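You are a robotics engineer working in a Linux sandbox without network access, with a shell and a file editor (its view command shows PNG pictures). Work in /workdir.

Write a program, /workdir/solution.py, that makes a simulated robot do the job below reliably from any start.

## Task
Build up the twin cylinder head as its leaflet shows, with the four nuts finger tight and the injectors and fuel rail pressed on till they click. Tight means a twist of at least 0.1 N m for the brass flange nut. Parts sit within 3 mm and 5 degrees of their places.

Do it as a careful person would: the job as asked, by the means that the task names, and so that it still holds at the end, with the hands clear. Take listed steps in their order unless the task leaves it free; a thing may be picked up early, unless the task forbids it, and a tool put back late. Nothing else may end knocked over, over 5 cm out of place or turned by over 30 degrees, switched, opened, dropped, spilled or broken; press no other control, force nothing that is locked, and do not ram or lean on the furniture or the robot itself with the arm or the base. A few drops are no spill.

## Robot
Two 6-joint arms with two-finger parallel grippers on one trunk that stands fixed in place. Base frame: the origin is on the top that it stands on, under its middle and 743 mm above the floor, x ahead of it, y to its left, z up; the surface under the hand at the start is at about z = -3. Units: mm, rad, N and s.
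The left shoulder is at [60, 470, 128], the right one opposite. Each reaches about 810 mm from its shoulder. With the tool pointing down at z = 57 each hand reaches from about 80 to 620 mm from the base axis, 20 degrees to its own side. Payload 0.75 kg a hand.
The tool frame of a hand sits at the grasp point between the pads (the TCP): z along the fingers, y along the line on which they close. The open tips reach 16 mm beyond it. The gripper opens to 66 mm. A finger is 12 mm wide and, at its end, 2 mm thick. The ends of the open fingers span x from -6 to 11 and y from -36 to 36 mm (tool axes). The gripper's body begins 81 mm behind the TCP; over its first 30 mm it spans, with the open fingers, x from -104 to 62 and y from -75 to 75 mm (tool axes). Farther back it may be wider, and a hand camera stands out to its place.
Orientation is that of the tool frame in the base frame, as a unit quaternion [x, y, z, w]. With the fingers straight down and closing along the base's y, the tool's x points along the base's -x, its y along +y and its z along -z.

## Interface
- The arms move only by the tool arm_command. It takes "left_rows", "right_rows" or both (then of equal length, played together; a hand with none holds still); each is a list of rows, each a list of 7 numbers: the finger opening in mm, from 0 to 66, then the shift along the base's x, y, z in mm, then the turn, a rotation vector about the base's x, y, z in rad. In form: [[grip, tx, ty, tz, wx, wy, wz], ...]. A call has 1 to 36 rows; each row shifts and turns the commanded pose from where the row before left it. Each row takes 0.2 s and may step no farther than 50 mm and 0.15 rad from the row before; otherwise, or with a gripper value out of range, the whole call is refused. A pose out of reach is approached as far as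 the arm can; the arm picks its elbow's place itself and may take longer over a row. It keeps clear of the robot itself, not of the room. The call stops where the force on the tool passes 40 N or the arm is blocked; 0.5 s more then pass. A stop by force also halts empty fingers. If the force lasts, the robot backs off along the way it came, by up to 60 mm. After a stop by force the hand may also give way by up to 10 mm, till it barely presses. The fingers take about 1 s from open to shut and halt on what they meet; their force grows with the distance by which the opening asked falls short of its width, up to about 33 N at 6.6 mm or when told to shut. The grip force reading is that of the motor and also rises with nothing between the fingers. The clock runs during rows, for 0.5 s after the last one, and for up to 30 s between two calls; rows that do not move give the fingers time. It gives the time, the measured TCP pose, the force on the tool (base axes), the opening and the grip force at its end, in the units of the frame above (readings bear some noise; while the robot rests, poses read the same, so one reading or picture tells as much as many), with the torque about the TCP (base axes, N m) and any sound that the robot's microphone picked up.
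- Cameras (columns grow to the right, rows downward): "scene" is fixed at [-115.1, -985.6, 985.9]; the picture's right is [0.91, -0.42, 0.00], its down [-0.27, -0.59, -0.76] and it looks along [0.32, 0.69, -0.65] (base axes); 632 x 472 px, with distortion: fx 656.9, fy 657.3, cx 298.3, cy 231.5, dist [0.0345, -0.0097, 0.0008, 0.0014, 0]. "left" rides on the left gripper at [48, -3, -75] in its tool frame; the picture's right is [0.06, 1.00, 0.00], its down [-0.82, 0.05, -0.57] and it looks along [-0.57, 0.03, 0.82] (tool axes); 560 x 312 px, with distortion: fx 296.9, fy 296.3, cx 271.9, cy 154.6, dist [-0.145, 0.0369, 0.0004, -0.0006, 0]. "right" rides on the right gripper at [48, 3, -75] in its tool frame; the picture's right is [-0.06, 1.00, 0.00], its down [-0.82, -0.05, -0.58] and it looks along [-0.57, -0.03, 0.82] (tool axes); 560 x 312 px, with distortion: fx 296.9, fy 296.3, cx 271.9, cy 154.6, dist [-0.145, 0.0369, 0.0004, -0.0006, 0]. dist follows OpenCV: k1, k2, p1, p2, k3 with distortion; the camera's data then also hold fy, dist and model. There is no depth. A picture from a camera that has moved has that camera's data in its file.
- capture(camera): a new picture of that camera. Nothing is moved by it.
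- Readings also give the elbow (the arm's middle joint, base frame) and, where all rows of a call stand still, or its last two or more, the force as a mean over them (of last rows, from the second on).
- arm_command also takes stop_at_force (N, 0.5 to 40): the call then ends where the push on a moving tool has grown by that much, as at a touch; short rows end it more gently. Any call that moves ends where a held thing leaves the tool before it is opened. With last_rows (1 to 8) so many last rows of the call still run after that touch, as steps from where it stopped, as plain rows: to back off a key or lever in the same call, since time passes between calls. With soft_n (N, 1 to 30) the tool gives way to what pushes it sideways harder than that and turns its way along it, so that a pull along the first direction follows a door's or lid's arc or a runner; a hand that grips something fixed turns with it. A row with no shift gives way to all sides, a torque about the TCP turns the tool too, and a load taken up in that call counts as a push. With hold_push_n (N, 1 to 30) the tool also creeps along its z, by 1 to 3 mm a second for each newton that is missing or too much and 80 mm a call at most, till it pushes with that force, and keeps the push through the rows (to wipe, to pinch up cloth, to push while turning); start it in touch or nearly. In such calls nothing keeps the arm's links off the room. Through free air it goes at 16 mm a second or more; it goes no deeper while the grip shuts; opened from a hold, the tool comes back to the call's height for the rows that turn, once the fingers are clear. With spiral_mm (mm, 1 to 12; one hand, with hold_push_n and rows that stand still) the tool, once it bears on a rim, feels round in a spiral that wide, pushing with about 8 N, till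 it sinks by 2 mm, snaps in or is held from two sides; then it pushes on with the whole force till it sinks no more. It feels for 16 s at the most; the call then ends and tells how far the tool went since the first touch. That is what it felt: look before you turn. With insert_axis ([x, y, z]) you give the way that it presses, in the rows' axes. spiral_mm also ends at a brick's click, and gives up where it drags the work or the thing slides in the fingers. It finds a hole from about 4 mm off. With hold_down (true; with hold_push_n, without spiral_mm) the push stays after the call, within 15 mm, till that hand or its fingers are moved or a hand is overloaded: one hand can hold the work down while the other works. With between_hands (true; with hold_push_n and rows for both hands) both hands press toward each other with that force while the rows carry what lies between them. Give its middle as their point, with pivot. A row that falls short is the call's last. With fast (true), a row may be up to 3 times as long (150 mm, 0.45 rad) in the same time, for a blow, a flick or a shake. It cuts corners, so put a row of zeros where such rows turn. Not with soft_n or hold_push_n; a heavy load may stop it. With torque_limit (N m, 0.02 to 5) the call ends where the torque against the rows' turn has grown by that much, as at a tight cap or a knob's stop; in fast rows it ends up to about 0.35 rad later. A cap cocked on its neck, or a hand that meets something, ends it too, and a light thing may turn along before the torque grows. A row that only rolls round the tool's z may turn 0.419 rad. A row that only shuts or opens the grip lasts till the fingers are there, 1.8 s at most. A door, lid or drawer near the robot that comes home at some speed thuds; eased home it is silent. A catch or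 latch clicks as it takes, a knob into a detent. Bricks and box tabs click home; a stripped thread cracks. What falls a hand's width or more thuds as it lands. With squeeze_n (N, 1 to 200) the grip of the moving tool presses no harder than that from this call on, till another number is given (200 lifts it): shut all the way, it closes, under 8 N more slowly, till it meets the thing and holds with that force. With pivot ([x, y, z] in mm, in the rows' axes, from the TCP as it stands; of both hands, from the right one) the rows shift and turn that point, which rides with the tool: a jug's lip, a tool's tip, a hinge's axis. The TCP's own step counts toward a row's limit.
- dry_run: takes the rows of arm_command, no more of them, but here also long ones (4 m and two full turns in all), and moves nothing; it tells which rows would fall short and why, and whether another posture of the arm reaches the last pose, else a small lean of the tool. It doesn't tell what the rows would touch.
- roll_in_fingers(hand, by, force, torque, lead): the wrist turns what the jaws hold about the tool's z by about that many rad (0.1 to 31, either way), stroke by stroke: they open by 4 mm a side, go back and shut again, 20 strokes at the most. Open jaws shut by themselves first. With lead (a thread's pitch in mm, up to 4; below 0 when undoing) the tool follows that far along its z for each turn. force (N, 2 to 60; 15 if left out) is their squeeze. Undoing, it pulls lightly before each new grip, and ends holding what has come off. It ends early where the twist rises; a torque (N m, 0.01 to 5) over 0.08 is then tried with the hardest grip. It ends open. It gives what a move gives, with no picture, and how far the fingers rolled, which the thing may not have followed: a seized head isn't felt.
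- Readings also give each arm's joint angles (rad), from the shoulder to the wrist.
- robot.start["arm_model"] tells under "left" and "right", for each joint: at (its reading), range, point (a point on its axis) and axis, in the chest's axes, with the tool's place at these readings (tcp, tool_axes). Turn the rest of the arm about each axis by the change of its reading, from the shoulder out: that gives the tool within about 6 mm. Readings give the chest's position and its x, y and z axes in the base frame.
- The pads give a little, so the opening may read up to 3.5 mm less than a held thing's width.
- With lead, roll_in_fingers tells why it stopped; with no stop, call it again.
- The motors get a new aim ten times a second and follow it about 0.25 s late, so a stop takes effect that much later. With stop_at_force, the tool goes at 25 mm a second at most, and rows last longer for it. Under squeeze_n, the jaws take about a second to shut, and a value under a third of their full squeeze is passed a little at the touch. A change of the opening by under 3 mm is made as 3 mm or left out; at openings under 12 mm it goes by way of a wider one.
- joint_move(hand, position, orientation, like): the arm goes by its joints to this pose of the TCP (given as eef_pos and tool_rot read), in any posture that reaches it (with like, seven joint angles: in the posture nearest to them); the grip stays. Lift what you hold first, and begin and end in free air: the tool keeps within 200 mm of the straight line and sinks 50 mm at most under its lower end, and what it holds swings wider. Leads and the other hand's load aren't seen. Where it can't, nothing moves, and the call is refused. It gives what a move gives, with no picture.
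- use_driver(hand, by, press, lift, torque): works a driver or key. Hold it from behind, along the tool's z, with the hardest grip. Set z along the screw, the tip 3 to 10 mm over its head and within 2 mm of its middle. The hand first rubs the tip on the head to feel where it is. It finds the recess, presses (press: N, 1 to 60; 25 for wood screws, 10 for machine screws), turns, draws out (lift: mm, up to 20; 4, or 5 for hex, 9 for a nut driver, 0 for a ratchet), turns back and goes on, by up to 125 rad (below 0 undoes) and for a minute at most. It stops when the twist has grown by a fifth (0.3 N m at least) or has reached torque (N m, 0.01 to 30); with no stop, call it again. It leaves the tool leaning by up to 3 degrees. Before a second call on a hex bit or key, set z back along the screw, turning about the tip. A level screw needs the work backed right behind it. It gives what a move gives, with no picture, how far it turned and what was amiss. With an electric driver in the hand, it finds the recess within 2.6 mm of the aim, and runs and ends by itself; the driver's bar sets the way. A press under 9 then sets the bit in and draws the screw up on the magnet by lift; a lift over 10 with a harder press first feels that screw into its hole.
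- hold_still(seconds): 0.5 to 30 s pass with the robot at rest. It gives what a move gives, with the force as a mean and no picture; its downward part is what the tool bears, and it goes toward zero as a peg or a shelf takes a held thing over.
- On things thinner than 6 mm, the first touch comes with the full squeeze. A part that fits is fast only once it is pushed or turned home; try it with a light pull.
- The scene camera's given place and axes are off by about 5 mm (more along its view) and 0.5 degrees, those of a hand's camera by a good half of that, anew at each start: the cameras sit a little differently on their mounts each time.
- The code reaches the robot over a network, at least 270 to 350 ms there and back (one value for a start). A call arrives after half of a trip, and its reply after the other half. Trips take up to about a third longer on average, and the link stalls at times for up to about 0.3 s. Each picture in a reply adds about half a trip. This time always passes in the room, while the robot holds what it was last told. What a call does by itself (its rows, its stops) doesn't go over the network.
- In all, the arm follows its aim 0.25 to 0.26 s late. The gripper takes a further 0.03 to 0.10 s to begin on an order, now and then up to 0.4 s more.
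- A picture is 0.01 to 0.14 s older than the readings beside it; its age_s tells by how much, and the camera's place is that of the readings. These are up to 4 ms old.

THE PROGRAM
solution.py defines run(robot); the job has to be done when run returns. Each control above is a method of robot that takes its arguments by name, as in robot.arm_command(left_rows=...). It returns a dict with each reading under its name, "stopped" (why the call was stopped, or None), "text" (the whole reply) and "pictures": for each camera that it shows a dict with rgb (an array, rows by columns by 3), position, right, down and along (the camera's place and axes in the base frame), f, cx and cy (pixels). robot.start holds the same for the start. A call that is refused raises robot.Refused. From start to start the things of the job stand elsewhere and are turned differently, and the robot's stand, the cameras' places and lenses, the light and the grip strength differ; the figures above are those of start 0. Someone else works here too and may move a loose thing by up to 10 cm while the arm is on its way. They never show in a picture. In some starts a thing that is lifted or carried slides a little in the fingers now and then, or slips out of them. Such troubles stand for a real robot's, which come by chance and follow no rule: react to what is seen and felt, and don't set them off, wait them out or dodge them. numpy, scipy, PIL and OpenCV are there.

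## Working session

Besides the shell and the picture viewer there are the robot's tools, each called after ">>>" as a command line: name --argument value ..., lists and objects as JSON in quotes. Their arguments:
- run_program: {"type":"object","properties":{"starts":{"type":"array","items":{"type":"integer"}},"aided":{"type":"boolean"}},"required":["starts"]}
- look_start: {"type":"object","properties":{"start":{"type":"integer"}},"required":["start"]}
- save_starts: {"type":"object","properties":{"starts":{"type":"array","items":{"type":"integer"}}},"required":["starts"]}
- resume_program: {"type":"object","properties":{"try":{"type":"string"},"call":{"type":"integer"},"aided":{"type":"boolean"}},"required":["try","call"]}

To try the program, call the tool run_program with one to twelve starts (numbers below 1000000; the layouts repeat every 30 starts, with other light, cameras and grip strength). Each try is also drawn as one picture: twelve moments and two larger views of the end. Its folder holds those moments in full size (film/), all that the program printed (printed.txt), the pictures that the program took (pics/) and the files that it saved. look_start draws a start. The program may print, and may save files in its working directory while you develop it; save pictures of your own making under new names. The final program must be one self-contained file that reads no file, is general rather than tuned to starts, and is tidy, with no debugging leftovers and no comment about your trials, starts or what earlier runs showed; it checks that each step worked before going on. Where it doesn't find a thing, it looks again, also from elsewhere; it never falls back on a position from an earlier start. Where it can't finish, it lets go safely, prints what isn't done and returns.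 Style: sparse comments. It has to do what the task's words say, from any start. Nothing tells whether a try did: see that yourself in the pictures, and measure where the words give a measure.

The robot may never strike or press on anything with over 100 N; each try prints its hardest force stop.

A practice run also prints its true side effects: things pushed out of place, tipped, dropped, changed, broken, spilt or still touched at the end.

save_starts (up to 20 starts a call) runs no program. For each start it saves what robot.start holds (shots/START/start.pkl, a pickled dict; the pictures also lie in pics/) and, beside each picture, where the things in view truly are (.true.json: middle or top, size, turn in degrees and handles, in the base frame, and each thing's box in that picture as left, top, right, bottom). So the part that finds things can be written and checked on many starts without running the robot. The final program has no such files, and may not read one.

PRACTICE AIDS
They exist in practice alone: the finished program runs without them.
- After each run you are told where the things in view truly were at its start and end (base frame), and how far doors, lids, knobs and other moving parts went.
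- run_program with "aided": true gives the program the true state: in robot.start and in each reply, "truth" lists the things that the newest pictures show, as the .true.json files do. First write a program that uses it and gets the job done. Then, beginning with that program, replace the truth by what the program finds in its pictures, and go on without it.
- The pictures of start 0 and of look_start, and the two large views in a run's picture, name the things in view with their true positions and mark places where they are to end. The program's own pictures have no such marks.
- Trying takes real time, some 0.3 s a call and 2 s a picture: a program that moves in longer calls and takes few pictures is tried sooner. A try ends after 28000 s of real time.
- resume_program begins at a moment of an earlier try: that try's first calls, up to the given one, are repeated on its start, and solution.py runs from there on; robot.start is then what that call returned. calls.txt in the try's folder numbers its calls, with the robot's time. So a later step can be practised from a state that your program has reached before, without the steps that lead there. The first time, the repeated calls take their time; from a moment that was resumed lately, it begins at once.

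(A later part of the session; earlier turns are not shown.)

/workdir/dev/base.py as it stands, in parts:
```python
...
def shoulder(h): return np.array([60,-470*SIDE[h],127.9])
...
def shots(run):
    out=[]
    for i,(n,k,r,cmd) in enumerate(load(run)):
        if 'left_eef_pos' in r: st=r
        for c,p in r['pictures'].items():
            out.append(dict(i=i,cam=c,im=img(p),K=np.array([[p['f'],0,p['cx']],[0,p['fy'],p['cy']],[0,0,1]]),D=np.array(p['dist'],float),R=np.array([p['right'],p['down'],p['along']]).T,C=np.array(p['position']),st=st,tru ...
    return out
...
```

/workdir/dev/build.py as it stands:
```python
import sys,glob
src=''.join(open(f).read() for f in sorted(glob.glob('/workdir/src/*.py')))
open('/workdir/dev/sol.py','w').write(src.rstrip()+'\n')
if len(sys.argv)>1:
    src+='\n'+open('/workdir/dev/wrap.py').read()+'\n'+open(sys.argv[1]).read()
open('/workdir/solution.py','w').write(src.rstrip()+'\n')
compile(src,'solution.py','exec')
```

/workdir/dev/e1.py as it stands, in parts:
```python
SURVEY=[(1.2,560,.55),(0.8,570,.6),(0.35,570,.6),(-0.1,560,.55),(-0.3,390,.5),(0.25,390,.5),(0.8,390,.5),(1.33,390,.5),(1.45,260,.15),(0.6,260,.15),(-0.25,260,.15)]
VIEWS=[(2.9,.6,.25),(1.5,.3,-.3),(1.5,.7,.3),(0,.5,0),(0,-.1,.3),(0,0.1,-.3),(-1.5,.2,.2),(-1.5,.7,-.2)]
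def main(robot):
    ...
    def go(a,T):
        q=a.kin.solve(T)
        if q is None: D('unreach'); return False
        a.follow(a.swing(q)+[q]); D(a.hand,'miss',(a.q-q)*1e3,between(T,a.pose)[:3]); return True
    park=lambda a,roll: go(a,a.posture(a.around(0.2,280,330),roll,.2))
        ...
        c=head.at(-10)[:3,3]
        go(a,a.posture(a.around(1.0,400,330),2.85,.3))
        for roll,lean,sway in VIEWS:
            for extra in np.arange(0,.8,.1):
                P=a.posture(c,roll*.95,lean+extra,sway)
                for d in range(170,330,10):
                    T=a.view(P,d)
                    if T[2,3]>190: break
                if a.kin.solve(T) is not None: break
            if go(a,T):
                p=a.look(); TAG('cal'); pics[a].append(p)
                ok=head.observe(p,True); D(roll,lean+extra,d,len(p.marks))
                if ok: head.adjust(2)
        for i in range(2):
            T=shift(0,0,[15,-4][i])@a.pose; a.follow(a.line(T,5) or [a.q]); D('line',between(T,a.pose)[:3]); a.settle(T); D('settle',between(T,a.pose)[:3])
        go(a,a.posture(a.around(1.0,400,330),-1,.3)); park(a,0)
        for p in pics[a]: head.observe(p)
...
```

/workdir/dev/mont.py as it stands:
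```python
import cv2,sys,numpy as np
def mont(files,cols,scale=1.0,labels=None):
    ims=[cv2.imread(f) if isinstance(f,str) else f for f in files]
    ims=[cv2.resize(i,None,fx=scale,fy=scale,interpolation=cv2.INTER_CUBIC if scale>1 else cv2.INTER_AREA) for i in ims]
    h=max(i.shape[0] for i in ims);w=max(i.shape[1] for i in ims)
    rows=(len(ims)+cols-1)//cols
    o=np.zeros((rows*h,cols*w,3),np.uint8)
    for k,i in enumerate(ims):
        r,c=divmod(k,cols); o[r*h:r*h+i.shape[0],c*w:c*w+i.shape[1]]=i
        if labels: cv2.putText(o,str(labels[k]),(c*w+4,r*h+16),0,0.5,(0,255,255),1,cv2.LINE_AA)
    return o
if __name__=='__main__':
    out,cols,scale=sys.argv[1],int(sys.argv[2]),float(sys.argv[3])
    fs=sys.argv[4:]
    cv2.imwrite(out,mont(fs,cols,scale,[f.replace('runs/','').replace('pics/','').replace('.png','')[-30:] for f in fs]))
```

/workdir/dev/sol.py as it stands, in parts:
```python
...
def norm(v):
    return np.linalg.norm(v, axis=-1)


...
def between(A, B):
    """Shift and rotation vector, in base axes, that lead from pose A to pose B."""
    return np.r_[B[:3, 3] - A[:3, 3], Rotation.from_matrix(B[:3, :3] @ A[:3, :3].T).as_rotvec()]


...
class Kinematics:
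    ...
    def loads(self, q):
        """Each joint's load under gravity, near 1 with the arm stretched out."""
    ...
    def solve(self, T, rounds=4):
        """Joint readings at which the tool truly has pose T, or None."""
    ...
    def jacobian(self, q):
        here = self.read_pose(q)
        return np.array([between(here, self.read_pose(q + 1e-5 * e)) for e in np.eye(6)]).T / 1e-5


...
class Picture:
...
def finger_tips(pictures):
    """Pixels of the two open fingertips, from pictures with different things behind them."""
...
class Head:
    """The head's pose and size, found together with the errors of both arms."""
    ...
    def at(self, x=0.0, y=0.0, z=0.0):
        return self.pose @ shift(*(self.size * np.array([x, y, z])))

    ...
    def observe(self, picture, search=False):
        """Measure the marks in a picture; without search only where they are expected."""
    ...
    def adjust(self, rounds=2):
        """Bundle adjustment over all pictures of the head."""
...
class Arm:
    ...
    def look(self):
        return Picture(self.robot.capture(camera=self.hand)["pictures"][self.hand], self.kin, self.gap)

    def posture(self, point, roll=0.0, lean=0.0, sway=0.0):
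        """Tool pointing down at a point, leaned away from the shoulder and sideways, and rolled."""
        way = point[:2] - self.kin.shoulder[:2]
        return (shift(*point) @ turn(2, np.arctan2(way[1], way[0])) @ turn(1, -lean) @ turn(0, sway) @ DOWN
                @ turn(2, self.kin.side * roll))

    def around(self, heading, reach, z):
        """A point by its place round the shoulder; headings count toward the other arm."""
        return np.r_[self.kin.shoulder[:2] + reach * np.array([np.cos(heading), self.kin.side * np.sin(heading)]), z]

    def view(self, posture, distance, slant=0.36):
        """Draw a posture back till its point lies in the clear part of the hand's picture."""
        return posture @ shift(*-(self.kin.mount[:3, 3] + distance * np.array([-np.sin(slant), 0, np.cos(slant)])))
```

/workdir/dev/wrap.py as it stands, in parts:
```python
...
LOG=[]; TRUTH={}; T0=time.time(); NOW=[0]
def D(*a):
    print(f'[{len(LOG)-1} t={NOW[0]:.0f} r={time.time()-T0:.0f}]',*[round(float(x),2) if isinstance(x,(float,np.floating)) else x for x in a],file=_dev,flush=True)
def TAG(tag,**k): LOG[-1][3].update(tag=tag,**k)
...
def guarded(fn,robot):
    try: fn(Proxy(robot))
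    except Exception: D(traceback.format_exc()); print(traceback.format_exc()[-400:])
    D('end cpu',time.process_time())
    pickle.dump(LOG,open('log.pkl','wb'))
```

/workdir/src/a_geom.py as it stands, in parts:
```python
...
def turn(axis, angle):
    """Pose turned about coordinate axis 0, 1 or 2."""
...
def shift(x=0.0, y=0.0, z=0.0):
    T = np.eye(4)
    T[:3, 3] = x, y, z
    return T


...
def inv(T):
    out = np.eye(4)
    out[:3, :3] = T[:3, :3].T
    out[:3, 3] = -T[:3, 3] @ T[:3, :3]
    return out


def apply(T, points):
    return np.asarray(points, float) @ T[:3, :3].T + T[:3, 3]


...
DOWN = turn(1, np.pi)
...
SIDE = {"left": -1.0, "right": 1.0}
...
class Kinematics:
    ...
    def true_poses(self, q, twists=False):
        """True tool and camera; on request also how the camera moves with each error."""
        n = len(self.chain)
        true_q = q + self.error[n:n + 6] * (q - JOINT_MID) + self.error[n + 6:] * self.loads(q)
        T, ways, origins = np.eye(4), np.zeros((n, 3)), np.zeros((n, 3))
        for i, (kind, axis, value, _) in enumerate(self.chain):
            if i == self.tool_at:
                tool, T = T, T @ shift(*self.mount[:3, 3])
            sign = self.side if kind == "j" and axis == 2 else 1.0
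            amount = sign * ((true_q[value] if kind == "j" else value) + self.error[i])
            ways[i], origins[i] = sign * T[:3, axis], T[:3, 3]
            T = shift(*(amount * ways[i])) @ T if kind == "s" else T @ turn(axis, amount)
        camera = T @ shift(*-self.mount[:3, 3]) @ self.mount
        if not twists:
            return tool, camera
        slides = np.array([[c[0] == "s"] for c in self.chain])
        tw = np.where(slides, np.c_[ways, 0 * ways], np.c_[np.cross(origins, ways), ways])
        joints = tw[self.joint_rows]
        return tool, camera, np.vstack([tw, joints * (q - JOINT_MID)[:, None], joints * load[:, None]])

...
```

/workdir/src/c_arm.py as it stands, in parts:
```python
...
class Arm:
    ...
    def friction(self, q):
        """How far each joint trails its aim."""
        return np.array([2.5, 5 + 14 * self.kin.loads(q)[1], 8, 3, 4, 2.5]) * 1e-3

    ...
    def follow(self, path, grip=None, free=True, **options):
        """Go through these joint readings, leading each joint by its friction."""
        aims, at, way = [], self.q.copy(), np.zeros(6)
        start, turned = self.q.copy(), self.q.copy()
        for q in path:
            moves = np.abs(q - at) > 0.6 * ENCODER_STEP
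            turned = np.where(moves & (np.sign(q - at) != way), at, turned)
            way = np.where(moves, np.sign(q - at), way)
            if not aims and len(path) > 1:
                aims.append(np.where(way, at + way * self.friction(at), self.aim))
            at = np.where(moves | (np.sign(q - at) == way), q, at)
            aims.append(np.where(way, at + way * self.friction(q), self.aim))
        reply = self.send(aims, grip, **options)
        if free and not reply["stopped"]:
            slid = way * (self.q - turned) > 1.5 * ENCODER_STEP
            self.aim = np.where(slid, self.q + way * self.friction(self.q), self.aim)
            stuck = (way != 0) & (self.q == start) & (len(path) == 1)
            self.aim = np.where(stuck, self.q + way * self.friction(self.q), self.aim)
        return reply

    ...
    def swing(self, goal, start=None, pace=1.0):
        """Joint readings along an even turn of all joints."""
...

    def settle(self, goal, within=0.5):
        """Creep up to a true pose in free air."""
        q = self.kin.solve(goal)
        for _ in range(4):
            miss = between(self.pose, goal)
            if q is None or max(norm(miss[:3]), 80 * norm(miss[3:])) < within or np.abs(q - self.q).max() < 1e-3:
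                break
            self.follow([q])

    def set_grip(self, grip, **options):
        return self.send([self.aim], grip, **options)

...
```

>>> run_program --starts '[0]' --aided true

```text
start 0: the program ran to its end; ended at 128 s after 96 calls; force stops 0; side effects: none; picture: runs/011_start0/film.png
truly, at the start (base frame, mm): shimmed tappet middle [328.0, 348.0, 9.0], turned -4.0 degrees; shimmed tappet middle [476.0, 69.0, 9.0], turned 150.0 degrees; shimmed tappet middle [204.0, 48.0, 9.0], turned 57.0 degrees; shimmed tappet middle [554.0, -4.0, 9.0], turned 99.0 degrees; camshaft middle [310.0, 269.0, 18.0], turned 177.0 degrees; cam bearing cap middle [432.0, -459.0, 6.0], turned 152.0 degrees; cam bearing cap middle [507.0, -66.0, 6.0], turned 95.0 degrees; brass flange nut middle [369.0, -331.0, 3.0], turned -41.0 degrees; brass flange nut middle [415.0, -243.0, 3.0], turned -48.0 degrees; brass flange nut middle [340.0, -208.0, 3.0], turned 121.0 degrees; brass flange nut middle [394.0, -284.0, 3.0], turned -56.0 degrees; port injector middle [83.0, -242.0, 6.0], turned -38.0 degrees; fuel rail middle [513.0, -175.0, 7.0], turned -32.0 degrees; long lead boot middle [293.0, 432.0, 7.0], turned 1.0 degrees; long lead boot middle [335.0, 441.0, 7.0], turned 1.0 degrees; long lead boot middle [251.0, 439.0, 7.0], turned 1.0 degrees
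truly, at the end (base frame, mm): shimmed tappet middle [328.0, 348.0, 9.0], turned -4.0 degrees; shimmed tappet middle [476.0, 69.0, 9.0], turned 150.0 degrees; shimmed tappet middle [204.0, 48.0, 9.0], turned 57.0 degrees; shimmed tappet middle [554.0, -4.0, 9.0], turned 99.0 degrees; camshaft middle [310.0, 269.0, 18.0], turned 177.0 degrees; cam bearing cap middle [432.0, -459.0, 6.0], turned 152.0 degrees; cam bearing cap middle [507.0, -66.0, 6.0], turned 95.0 degrees; brass flange nut middle [369.0, -331.0, 3.0], turned -41.0 degrees; brass flange nut middle [415.0, -243.0, 3.0], turned -48.0 degrees; brass flange nut middle [340.0, -208.0, 3.0], turned 121.0 degrees; brass flange nut middle [394.0, -284.0, 3.0], turned -56.0 degrees; port injector middle [83.0, -242.0, 6.0], turned -38.0 degrees; fuel rail middle [513.0, -175.0, 7.0], turned -32.0 degrees; long lead boot middle [293.0, 432.0, 7.0], turned 1.0 degrees; long lead boot middle [335.0, 441.0, 7.0], turned 1.0 degrees; long lead boot middle [251.0, 439.0, 7.0], turned 1.0 degrees
```

```bash
cd /workdir; cat runs/011_start0/dev.txt
```

```text
[16 t=19 r=9] 1 sd [0.52 0.52 0.55 1.46 2.07 1.23] diff sd [0.41 0.63 0.61 1.06 2.57 0.93] 
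 [[ 0.3  0.1 -0.4 -0.1  0.2  0.6  0.4  1.   0.4  0.5  1.3  1.4  1.3  0.8]
 [ 0.6  0.4 -0.7 -0.1  0.5  1.   0.9  1.1 -0.2  0.3  0.4  1.2  1.   0.5]
 [-0.1 -0.6 -1.6 -0.8 -0.5  0.3  0.6  0.2 -0.8 -0.1 -0.2 -0.1 -0.2 -0.9]]
[32 t=37 r=19] 4 sd [0.88 0.52 0.46 1.88 2.09 1.35] diff sd [0.58 0.66 0.61 2.18 3.   1.82] 
 [[ 0.1 -0.1  0.8  1.9  1.4  1.6  2.1  2.2  2.   2.2  1.4  2.1  3.1  2.7]
 [ 0.5  0.1  0.8  0.9  0.1  0.5 -0.1 -0.  -1.  -0.  -0.1 -0.3  0.4 -0.7]
 [ 1.   0.5  0.3  0.8  1.2  0.4 -0.3  0.5  0.1  1.3  0.9  0.7  0.6 -0.2]]
[48 t=64 r=32] 4 rest sd [0.36 0.52 0.88 2.1  2.8  2.11] diff sd [0.34 0.8  0.9  2.41 3.05 1.95] 
 [[ 0.4 -0.1  0.6  0.4  0.7  0.7  0.8  0.6  0.7  1.1  0.7  1.1  1.4  1.2]
 [-1.  -1.1 -0.1 -0.6  0.  -1.8 -1.5 -0.9 -1.7 -0.4 -0.8 -0.8 -0.7 -1.2]
 [-0.3  0.7  0.9  0.6  0.2 -1.1 -0.9 -0.6 -1.4 -0.5  0.3 -0.   2.   0.7]]
[64 t=91 r=46] 4 in4 sd [0.53 0.48 0.82 1.82 2.38 2.35] diff sd [0.44 0.75 1.24 2.24 3.78 2.03] 
 [[-0.2 -0.1  0.2  0.1  1.1  1.1  0.3  0.6  0.5  0.8  0.4  1.2  1.5  1.4]
 [ 0.5  1.   1.   0.4  1.7  1.5  0.4  0.5  1.1  1.3  0.5  1.5  1.6  0.4]
 [ 1.  -0.1 -0.2  0.1  2.1  0.8  0.7  0.9  0.9  0.9 -1.2  1.1  1.8  0.3]]
[80 t=110 r=56] .1 sd [0.12 0.14 0.29 0.46 1.06 0.81] diff sd [0.09 0.13 0.   0.37 0.44 0.36] 
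 [[-0.   0.3  0.3  0.4  0.4  0.4  0.4  0.5  0.5  0.5  0.4  0.4  0.4  0.5]
 [ 0.1 -0.1 -0.   0.   0.1  0.1  0.2  0.3  0.3  0.4 -0.   0.1  0.1  0.2]
 [-1.1 -1.  -0.9 -0.9 -0.8 -0.7 -0.6 -0.6 -0.5 -0.4 -0.4 -0.3 -0.2 -0.1]]
[96 t=128 r=66] 4 stop sd [0.54 0.39 0.78 1.99 2.47 2.15] diff sd [0.54 0.5  0.87 2.92 3.77 2.02] 
 [[-0.4 -0.6  0.3  0.2  0.7  0.6  0.8  0.7  0.6  0.9  0.6  1.7  0.5  0.6]
 [-0.3  0.2 -0.1 -0.7  0.2 -0.5 -0.2 -0.3 -0.9 -0.8 -1.  -0.4 -0.6 -0.9]
 [ 0.3 -0.7 -2.5 -1.5 -0.4 -0.8 -0.5 -0.3 -0.2 -0.5 -0.6  0.2  0.9 -0.4]]
[96 t=128 r=66] end cpu 0.48
```

```bash
cd /workdir && python3 - <<'E'
p='src/c_arm.py'; s=open(p).read()
s=s.replace("[2.5, 5 + 14 * self.kin.loads(q)[1], 8, 3, 4, 2.5]","[1.4, 7.5 + 10.5 * self.kin.loads(q)[1], 7, 1.3, 3, 1.3]")
s=s.replace('''            self.aim = np.where(slid, self.q + way * self.friction(self.q), self.aim)
            stuck = (way != 0) & (self.q == start) & (len(path) == 1)
            self.aim = np.where(stuck, self.q + way * self.friction(self.q), self.aim)
''','''            slid |= way * (self.aim - self.q) > self.friction(self.q)
            surprise = slid * (self.q + way * self.friction(self.q) - self.aim)
            self.aim += surprise * (0.55 if norm(self.kin.jacobian(self.q)[:3] @ surprise) < 2.5 else 0.9)
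''').replace("        start, turned = self.q.copy(), self.q.copy()\n","        turned = self.q.copy()\n")
a=s.index('    def settle('); b=s.index('    def set_grip')
s=s[:a]+'''    def settle(self, goal, within=0.6, level=1.0):
        """Creep up to a true pose in free air."""
        q = self.kin.solve(goal)
        for attempt in range(5):
            miss = between(self.pose, goal) / (1 + 0.12 * attempt)
            if q is None or (norm(miss[:2]) < within and abs(miss[2]) < level and norm(miss[3:]) < 0.015):
                break
            self.follow([q])

'''+s[b:]
open(p,'w').write(s)
p='dev/e1.py'; s=open(p).read()
s=s.replace("a.swing(q)+[q]","a.swing(q)").replace("VIEWS=[(2.9,.6,.25),","VIEWS=[(2.6,.6,0),").replace("if a.kin.solve(T) is not None: break","q=a.kin.solve(T)\n                if q is not None and abs(q[5]-roll)<1.5: break")
open(p,'w').write(s)
E
python3 dev/build.py dev/e1.py
```

```text
(no output)
```

>>> run_program --starts '[2,3]' --aided true

```text
start 2: the program ran to its end; ended at 38 s after 23 calls; force stops 0; side effects: none; picture: runs/012_start2/film.png
truly, at the start (base frame, mm): shimmed tappet middle [506.0, 406.0, 4.0], turned -123.0 degrees; shimmed tappet middle [182.0, 192.0, 4.0], turned 123.0 degrees; shimmed tappet middle [530.0, 166.0, 4.0], turned -166.0 degrees; shimmed tappet middle [288.0, 217.0, 4.0], turned -100.0 degrees; camshaft middle [437.0, 183.0, 16.0], turned -92.0 degrees; cam bearing cap middle [481.0, -103.0, 0.0], turned 100.0 degrees; cam bearing cap middle [417.0, -26.0, 0.0], turned 157.0 degrees; brass flange nut middle [132.0, -7.0, -3.0], turned 8.0 degrees; brass flange nut middle [171.0, -3.0, -3.0], turned 156.0 degrees; brass flange nut middle [138.0, -169.0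, -3.0], turned -90.0 degrees; brass flange nut middle [208.0, -137.0, -3.0], turned -141.0 degrees; port injector middle [281.0, -130.0, 0.0], turned 165.0 degrees; port injector middle [576.0, -252.0, 0.0], turned 152.0 degrees; fuel rail middle [174.0, -285.0, 1.0], turned -9.0 degrees; cylinder head leaflet middle [653.0, 16.0, 124.0], turned -95.0 degrees; long lead boot middle [312.0, 527.0, 1.0], turned -5.0 degrees
truly, at the end (base frame, mm): shimmed tappet middle [506.0, 406.0, 4.0], turned -123.0 degrees; shimmed tappet middle [182.0, 192.0, 4.0], turned 123.0 degrees; shimmed tappet middle [530.0, 166.0, 4.0], turned -166.0 degrees; shimmed tappet middle [288.0, 217.0, 4.0], turned -100.0 degrees; camshaft middle [437.0, 183.0, 16.0], turned -92.0 degrees; cam bearing cap middle [481.0, -103.0, 0.0], turned 100.0 degrees; cam bearing cap middle [417.0, -26.0, 0.0], turned 157.0 degrees; brass flange nut middle [132.0, -7.0, -3.0], turned 8.0 degrees; brass flange nut middle [171.0, -3.0, -3.0], turned 156.0 degrees; brass flange nut middle [138.0, -169.0, -3.0], turned -90.0 degrees; brass flange nut middle [208.0, -137.0, -3.0], turned -141.0 degrees; port injector middle [281.0, -130.0, 0.0], turned 165.0 degrees; port injector middle [576.0, -252.0, 0.0], turned 152.0 degrees; fuel rail middle [174.0, -285.0, 1.0], turned -9.0 degrees; long lead boot middle [312.0, 527.0, 1.0], turned -5.0 degrees; long lead boot middle [355.0, 532.0, 1.0], turned -5.0 degrees
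icture.kin.true_poses(picture.q, True)
                        ~~~~~~~~~~~~~~~~~~~~~~^^^^^^^^^^^^^^^^^
  File "solution.py", line 160, in true_poses
    return tool, camera, np.vstack([tw, joints * (q - JOINT_MID)[:, None], joints * load[:, None]])
                                                                                    ^^^^
NameError: name 'load' is not defined. Did you mean: 'float'?

start 3: the program ran to its end; ended at 39 s after 23 calls; force stops 0; side effects: none; picture: runs/012_start3/film.png
truly, at the start (base frame, mm): shimmed tappet middle [155.0, 217.0, 8.0], turned -27.0 degrees; shimmed tappet middle [237.0, 336.0, 8.0], turned -36.0 degrees; shimmed tappet middle [506.0, -50.0, 8.0], turned 16.0 degrees; shimmed tappet middle [382.0, 336.0, 8.0], turned -28.0 degrees; camshaft middle [410.0, 152.0, 18.0], turned 173.0 degrees; cam bearing cap middle [366.0, -362.0, 4.0], turned -159.0 degrees; cam bearing cap middle [157.0, -44.0, 4.0], turned 40.0 degrees; brass flange nut middle [212.0, 157.0, 1.0], turned 159.0 degrees; brass flange nut middle [490.0, -147.0, 1.0], turned -112.0 degrees; brass flange nut middle [509.0, -345.0, 1.0], turned -42.0 degrees; brass flange nut middle [358.0, -250.0, 1.0], turned 177.0 degrees; port injector middle [521.0, 51.0, 4.0], turned -148.0 degrees; port injector middle [442.0, -379.0, 4.0], turned 9.0 degrees; fuel rail middle [190.0, -248.0, 5.0], turned 58.0 degrees; cylinder head leaflet middle [667.0, -44.0, 119.0], turned -94.0 degrees; long lead boot middle [308.0, 467.0, 4.0], turned -2.0 degrees
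truly, at the end (base frame, mm): shimmed tappet middle [155.0, 217.0, 8.0], turned -27.0 degrees; shimmed tappet middle [237.0, 336.0, 8.0], turned -36.0 degrees; shimmed tappet middle [506.0, -50.0, 8.0], turned 16.0 degrees; shimmed tappet middle [382.0, 336.0, 8.0], turned -28.0 degrees; camshaft middle [410.0, 152.0, 18.0], turned 173.0 degrees; cam bearing cap middle [366.0, -362.0, 4.0], turned -159.0 degrees; cam bearing cap middle [157.0, -44.0, 4.0], turned 40.0 degrees; brass flange nut middle [212.0, 157.0, 1.0], turned 159.0 degrees; brass flange nut middle [490.0, -147.0, 1.0], turned -112.0 degrees; brass flange nut middle [509.0, -345.0, 1.0], turned -42.0 degrees; brass flange nut middle [358.0, -250.0, 1.0], turned 177.0 degrees; port injector middle [521.0, 51.0, 4.0], turned -148.0 degrees; port injector middle [442.0, -379.0, 4.0], turned 9.0 degrees; fuel rail middle [190.0, -248.0, 5.0], turned 58.0 degrees; long lead boot middle [308.0, 467.0, 4.0], turned -2.0 degrees; long lead boot middle [350.0, 474.0, 4.0], turned -2.0 degrees
icture.kin.true_poses(picture.q, True)
                        ~~~~~~~~~~~~~~~~~~~~~~^^^^^^^^^^^^^^^^^
  File "solution.py", line 160, in true_poses
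    return tool, camera, np.vstack([tw, joints * (q - JOINT_MID)[:, None], joints * load[:, None]])
                                                                                    ^^^^
NameError: name 'load' is not defined. Did you mean: 'float'?
```

```bash
cd /workdir; grep -v miss runs/012_start2/dev.txt; grep miss runs/012_start2/dev.txt | awk -F'[' '{print $4}' | tr '\n' ' '; grep -E 'line|settle' runs/012_start3/dev.txt; python3 -c "
import sys; sys.path.insert(0,'dev')
from base import *
from mont import mont
S=shots('012_start2')
ims=[s['im'] for s in S if s['cam']!='scene']
ids=[s['i'] for s in S if s['cam']!='scene']
cv2.imwrite('v/a.jpg',mont(ims,6,0.55,ids))
"
```

```text
[23 t=37 r=25] [0, 8, 0, 0, 0, 0, 0, 5, 5, 0, 0, 0]
[23 t=37 r=25] Traceback (most recent call last):
  File "solution.py", line 601, in guarded
    try: fn(Proxy(robot))
         ~~^^^^^^^^^^^^^^
  File "solution.py", line 623, in main
    head.adjust(4); D(head.state)
    ~~~~~~~~~~~^^^
  File "solution.py", line 422, in adjust
                            ~~~~~~~~~~~~~~^^^^^^^^^
  File "solution.py", line 402, in linearise
    _, camera, twists = picture.kin.true_poses(picture.q, True)
                        ~~~~~~~~~~~~~~~~~~~~~~^^^^^^^^^^^^^^^^^
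  File "solution.py", line 160, in true_poses
    return tool, camera, np.vstack([tw, joints * (q - JOINT_MID)[:, None], joints * load[:, None]])
                                                                                    ^^^^
NameError: name 'load' is not defined. Did you mean: 'float'?

[23 t=37 r=25] end cpu 0.91
 1.1   0.37 -5.04]  1.1  -0.47 -2.  ]  0.09 -1.76 -2.57] -3.21  1.15  4.4 ]  0.81 -0.65 -0.17]  1.33 -1.01 -4.96] 0.   1.4  0.59] 1.02 2.04 0.21]  0.54  0.25 -1.94] -0.21 -0.99  0.97] -1.79  1.54  0.4 ] -0.15 -2.04  1.29]    File "solution.py", line 601, in guarded
  File "solution.py", line 623, in main
  File "solution.py", line 422, in adjust
    miss, by_head, by_arm = self.linearise(picture)
  File "solution.py", line 402, in linearise
  File "solution.py", line 160, in true_poses
```

View /workdir/v/a.jpg

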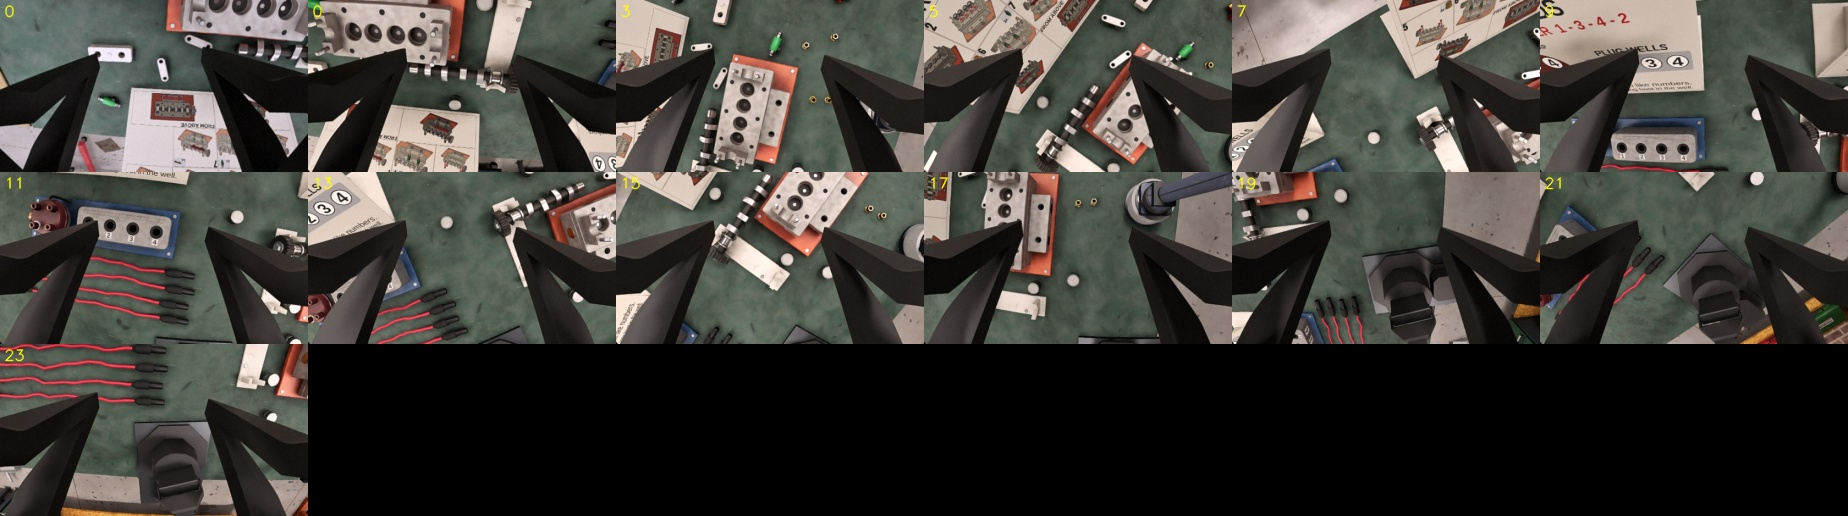

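```bash
cd /workdir && python3 - <<'E'
p='src/a_geom.py'; s=open(p).read()
s=s.replace("        n = len(self.chain)\n        true_q","        n, load = len(self.chain), self.loads(q)\n        true_q").replace("self.error[n + 6:] * self.loads(q)\n","self.error[n + 6:] * load\n")
open(p,'w').write(s)
E
cat > dev/setup1.py <<'E'
SURVEY=[(1.2,560,.55),(0.8,570,.6),(0.35,570,.6),(-0.1,560,.55),(-0.3,400,.55),(0.25,400,.55),(0.8,400,.55),(1.33,400,.55),(1.45,290,.4),(0.65,290,.4),(-0.15,290,.4)]
VIEWS=[(2.6,.6,0),(1.5,.3,-.3),(1.5,.7,.3),(0,.5,0),(0,-.1,.3),(0,0.1,-.3),(-1.5,.2,.2),(-1.5,.7,-.2)]
def go(a,T,**k):
    q=a.kin.solve(T)
    if q is None: D('unreach'); return False
    a.follow(a.swing(q),**k); return True
def park(a,roll=0): go(a,a.posture(a.around(0.2,280,330),roll,.2))
def setup(robot):
    arms=[Arm(robot,h) for h in SIDE]; head=Head(); pics={}
    for a in arms: pics[a]=[Picture(robot.start['pictures'][a.hand],a.kin)]
    park(arms[1],1.5)
    for a in arms:
        for h,r,l in (SURVEY if a is arms[0] else SURVEY[::-1]):
            if go(a,a.posture(a.around(h,r,330),2.85,l)): pics[a].append(a.look()); TAG('survey')
        head.tips[a.kin]=(pics[a][0],finger_tips(pics[a]))
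        D([len(p.marks) if head.observe(p,True) else 0 for p in pics[a]])
        if head.state is None: D('NO HEAD'); park(a,0); continue
        head.adjust(4); D(head.state)
        c=head.at(-10)[:3,3]
        go(a,a.posture(a.around(1.0,400,330),2.85,.3))
        for roll,lean,sway in VIEWS:
            for extra in np.arange(0,.8,.1):
                P=a.posture(c,roll*.95,lean+extra,sway)
                for d in range(170,330,10):
                    T=a.view(P,d,.42)
                    if T[2,3]>190: break
                q=a.kin.solve(T)
                if q is not None and abs(q[5]-roll)<1.5: break
            if go(a,T):
                p=a.look(); TAG('cal'); pics[a].append(p)
                ok=head.observe(p,True); D(roll,lean+extra,d,len(p.marks))
                if ok: head.adjust(2)
        go(a,a.posture(a.around(1.0,400,330),-1,.3)); park(a,0)
        for p in pics[a]: head.observe(p)
        head.adjust(3); D(head.state,head.bench,a.kin.error[a.kin.joint_rows]*57.3)
    return arms,head,pics
def all_truth():
    out=[]
    for l in LOG[::-1]:
        for t in l[2].get('truth') or []:
            if not any(o['name']==t['name'] and norm(np.subtract(o['centre'],t['centre']))<4 for o in out): out.append(t)
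    return out
E
cat dev/setup1.py > dev/e1.py; cat >> dev/e1.py <<'E'
def main(robot):
    arms,head,pics=setup(robot); tr=all_truth()
    for a,names in zip(arms,(['tappet','camshaft'],['cap','nut','injector','rail'])):
        for name in names:
            for t in tr:
                c=np.array(t['centre']); l=apply(inv(head.pose),c); r=norm(c[:2]-a.kin.shoulder[:2])
                if name in t['name'] and (c[0]<430 or c[1]<-430) and 220<r<570 and norm(c[:2])>170 and (abs(l[1])>170 or l[0]<-155 or l[0]>110): break
            else: continue
            big=name in('camshaft','rail')
            cands=[shift(*c)@turn(2,np.radians(t['yaw'])+(np.pi/2 if name=='cap' else 0)+k*np.pi)@DOWN@shift(z=-70 if name=='camshaft' else -60) for k in(0,1)]
            cands=[T for T in cands if a.kin.solve(T) is not None]
            if not cands: continue
            T=min(cands,key=lambda T:abs(a.kin.solve(T)[5])); q=a.kin.solve(T)
            up=a.posture(a.around(min(q[0],1.3),min(r,380),230),q[5],.15)
            go(a,up)
            if go(a,a.view(a.posture(c,q[5],.25),270 if big else 200,.45 if big else .36)): a.look(); TAG('far',thing=t)
            go(a,T); n=len(LOG); a.settle(T); D(name,len(LOG)-n,between(T,a.pose)[:3]); a.look(); TAG('near',thing=t)
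            go(a,a.view(a.posture(c,q[5],.25),240)); go(a,up)
        park(a)
def run(robot): guarded(main,robot)
E
python3 dev/build.py dev/e1.py
```

```text
(no output)
```

>>> run_program --starts '[2,3]' --aided true

```text
start 2: the program ran to its end; ended at 196 s after 113 calls; force stops 0; side effects: none; picture: runs/013_start2/film.png
truly, at the start (base frame, mm): shimmed tappet middle [506.0, 406.0, 4.0], turned -123.0 degrees; shimmed tappet middle [182.0, 192.0, 4.0], turned 123.0 degrees; shimmed tappet middle [530.0, 166.0, 4.0], turned -166.0 degrees; shimmed tappet middle [288.0, 217.0, 4.0], turned -100.0 degrees; camshaft middle [437.0, 183.0, 16.0], turned -92.0 degrees; cam bearing cap middle [481.0, -103.0, 0.0], turned 100.0 degrees; cam bearing cap middle [417.0, -26.0, 0.0], turned 157.0 degrees; brass flange nut middle [132.0, -7.0, -3.0], turned 8.0 degrees; brass flange nut middle [171.0, -3.0, -3.0], turned 156.0 degrees; brass flange nut middle [138.0, -169.0, -3.0], turned -90.0 degrees; brass flange nut middle [208.0, -137.0, -3.0], turned -141.0 degrees; port injector middle [281.0, -130.0, 0.0], turned 165.0 degrees; port injector middle [576.0, -252.0, 0.0], turned 152.0 degrees; fuel rail middle [174.0, -285.0, 1.0], turned -9.0 degrees; cylinder head leaflet middle [653.0, 16.0, 124.0], turned -95.0 degrees; long lead boot middle [312.0, 527.0, 1.0], turned -5.0 degrees
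truly, at the end (base frame, mm): shimmed tappet middle [182.0, 192.0, 4.0], turned 123.0 degrees; shimmed tappet middle [530.0, 166.0, 4.0], turned -166.0 degrees; shimmed tappet middle [288.0, 217.0, 4.0], turned -100.0 degrees; camshaft middle [437.0, 183.0, 16.0], turned -92.0 degrees; cam bearing cap middle [481.0, -103.0, 0.0], turned 100.0 degrees; cam bearing cap middle [417.0, -26.0, 0.0], turned 157.0 degrees; brass flange nut middle [132.0, -7.0, -3.0], turned 8.0 degrees; brass flange nut middle [171.0, -3.0, -3.0], turned 156.0 degrees; brass flange nut middle [138.0, -169.0, -3.0], turned -90.0 degrees; brass flange nut middle [208.0, -137.0, -3.0], turned -141.0 degrees; port injector middle [281.0, -130.0, 0.0], turned 165.0 degrees; port injector middle [576.0, -252.0, 0.0], turned 152.0 degrees; fuel rail middle [174.0, -285.0, 1.0], turned -9.0 degrees; long lead boot middle [312.0, 527.0, 1.0], turned -5.0 degrees; long lead boot middle [355.0, 532.0, 1.0], turned -5.0 degrees; long lead boot middle [271.0, 539.0, 1.0], turned -5.0 degrees

start 3: the program ran to its end; ended at 220 s after 123 calls; force stops 0; side effects: none; picture: runs/013_start3/film.png
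truly, at the start (base frame, mm): shimmed tappet middle [155.0, 217.0, 8.0], turned -27.0 degrees; shimmed tappet middle [237.0, 336.0, 8.0], turned -36.0 degrees; shimmed tappet middle [506.0, -50.0, 8.0], turned 16.0 degrees; shimmed tappet middle [382.0, 336.0, 8.0], turned -28.0 degrees; camshaft middle [410.0, 152.0, 18.0], turned 173.0 degrees; cam bearing cap middle [366.0, -362.0, 4.0], turned -159.0 degrees; cam bearing cap middle [157.0, -44.0, 4.0], turned 40.0 degrees; brass flange nut middle [212.0, 157.0, 1.0], turned 159.0 degrees; brass flange nut middle [490.0, -147.0, 1.0], turned -112.0 degrees; brass flange nut middle [509.0, -345.0, 1.0], turned -42.0 degrees; brass flange nut middle [358.0, -250.0, 1.0], turned 177.0 degrees; port injector middle [521.0, 51.0, 4.0], turned -148.0 degrees; port injector middle [442.0, -379.0, 4.0], turned 9.0 degrees; fuel rail middle [190.0, -248.0, 5.0], turned 58.0 degrees; cylinder head leaflet middle [667.0, -44.0, 119.0], turned -94.0 degrees; long lead boot middle [308.0, 467.0, 4.0], turned -2.0 degrees
truly, at the end (base frame, mm): shimmed tappet middle [155.0, 217.0, 8.0], turned -27.0 degrees; shimmed tappet middle [237.0, 336.0, 8.0], turned -36.0 degrees; shimmed tappet middle [506.0, -50.0, 8.0], turned 16.0 degrees; shimmed tappet middle [382.0, 336.0, 8.0], turned -28.0 degrees; camshaft middle [410.0, 152.0, 18.0], turned 173.0 degrees; cam bearing cap middle [366.0, -362.0, 4.0], turned -159.0 degrees; cam bearing cap middle [157.0, -44.0, 4.0], turned 40.0 degrees; brass flange nut middle [212.0, 157.0, 1.0], turned 159.0 degrees; brass flange nut middle [490.0, -147.0, 1.0], turned -112.0 degrees; brass flange nut middle [509.0, -345.0, 1.0], turned -42.0 degrees; brass flange nut middle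 [358.0, -250.0, 1.0], turned 177.0 degrees; port injector middle [521.0, 51.0, 4.0], turned -148.0 degrees; port injector middle [442.0, -379.0, 4.0], turned 9.0 degrees; fuel rail middle [190.0, -248.0, 5.0], turned 58.0 degrees; long lead boot middle [308.0, 467.0, 4.0], turned -2.0 degrees; long lead boot middle [350.0, 474.0, 4.0], turned -2.0 degrees
```

```bash
cd /workdir; cat runs/013_start2/dev.txt; tail -8 runs/013_start3/dev.txt; cat > dev/show.py <<'E'
import sys; sys.path.insert(0,'/workdir/dev')
from base import *
from mont import mont
run,a,b,cols,sc=sys.argv[1],int(sys.argv[2]),int(sys.argv[3]),int(sys.argv[4]),float(sys.argv[5])
S=[s for s in shots(run) if a<=s['i']<=b]
cv2.imwrite('/workdir/v/a.jpg',mont([s['im'] for s in S],cols,sc,[s['i'] for s in S]))
E
python3 dev/show.py 013_start2 66 200 5 .6
```

```text
[23 t=37 r=23] [0, 8, 0, 0, 0, 0, 0, 6, 5, 5, 0, 0]
[23 t=37 r=23] [330.32  38.61  69.35  -0.1    0.98]
[26 t=43 r=27] 2.6 0.6 220 6
[28 t=47 r=29] 1.5 0.3 220 5
[30 t=50 r=31] 1.5 0.7 310 7
[32 t=55 r=34] 0 0.5 280 6
[34 t=58 r=36] 0 -0.1 220 5
[36 t=60 r=37] 0 0.1 230 5
[38 t=64 r=40] -1.5 0.2 220 6
[40 t=68 r=42] -1.5 0.7 290 5
[42 t=75 r=46] [329.37  39.79  68.92  -0.1    0.98] -9.43 [ 0.   -0.26  0.33  2.4  -0.3  -2.61]
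[64 t=109 r=66] [0, 0, 0, 0, 5, 0, 0, 0, 0, 0, 0, 8]
[64 t=109 r=66] [330.81  40.56  68.93  -0.1    0.98]
[67 t=114 r=70] 2.6 0.6 220 6
[69 t=118 r=72] 1.5 0.3 260 7
[71 t=121 r=75] 1.5 0.7 260 8
[73 t=126 r=77] 0 0.5 280 6
[75 t=128 r=79] 0 0.0 230 6
[77 t=131 r=81] 0 0.1 230 5
[79 t=135 r=83] -1.5 0.2 240 4
[81 t=138 r=85] -1.5 0.7 260 5
[83 t=146 r=89] [331.06  41.07  69.19  -0.1    0.98] -9.18 [-0.27  0.15  0.29 -1.28  2.4  -0.02]
[88 t=154 r=94] tappet 1 [-0.18  0.28  0.25]
[100 t=174 r=104] nut 4 [ 0.31 -0.82 -0.67]
[109 t=188 r=112] injector 2 [ 0.45 -0.55 -0.33]
[113 t=196 r=116] end cpu 2.71
[79 t=140 r=84] -1.5 0.2 230 0
[81 t=143 r=86] -1.5 0.7 240 5
[83 t=151 r=89] [356.05 -13.2   78.25  -0.04   1.05] -5.69 [ 0.37  0.39 -0.51 -0.66 -0.05 -1.54]
[90 t=161 r=95] tappet 3 [-0.07 -0.21  0.13]
[99 t=179 r=104] cap 1 [0.15 0.38 0.55]
[111 t=198 r=114] nut 5 [ 0.08  0.64 -0.34]
[119 t=212 r=121] rail 1 [-0.14  0.18  0.03]
[123 t=220 r=126] end cpu 2.71
```

View /workdir/v/a.jpg

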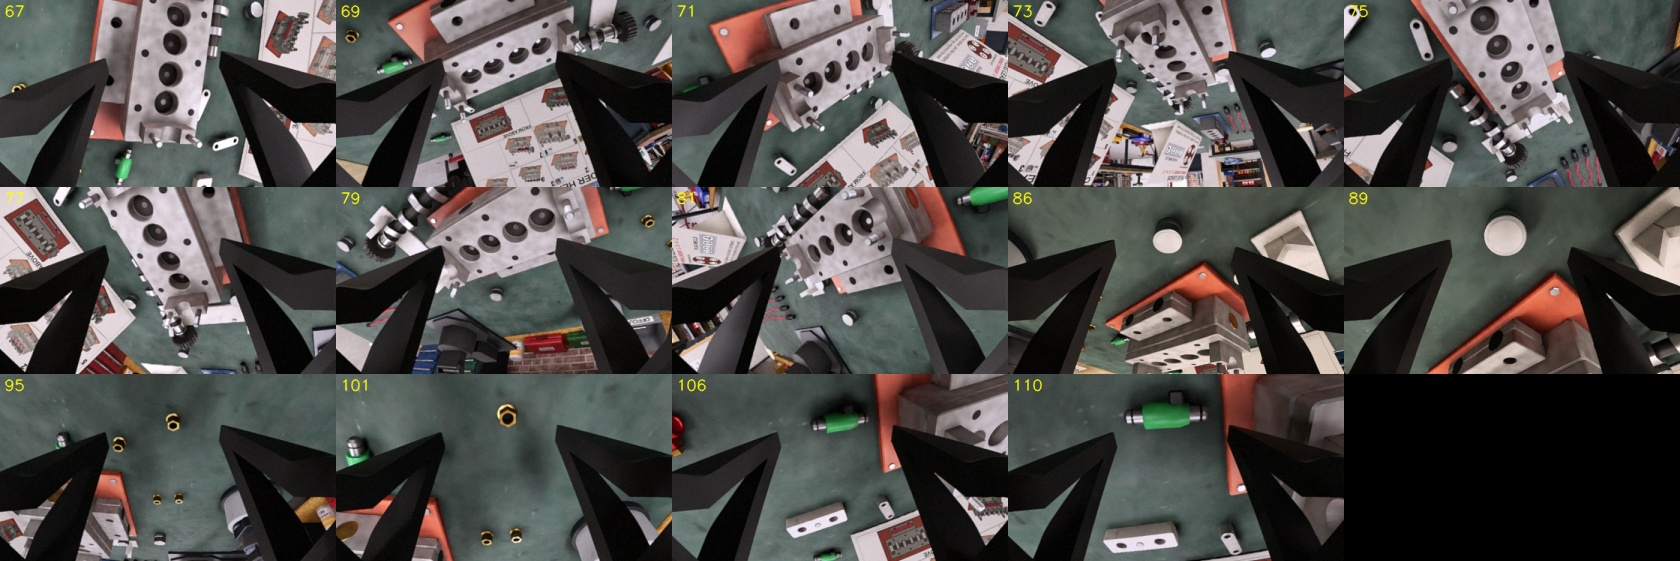

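```bash
cd /workdir && sed -i "s/if name=='cap' else 0/if name in('cap','injector') else 0/" dev/e1.py && python3 dev/build.py dev/e1.py; rm -rf runs/009* runs/010* runs/011* runs/012*; df -h /workdir | tail -1
```

```text
/dev/vda        252G  1.8G   80G   3% /
```

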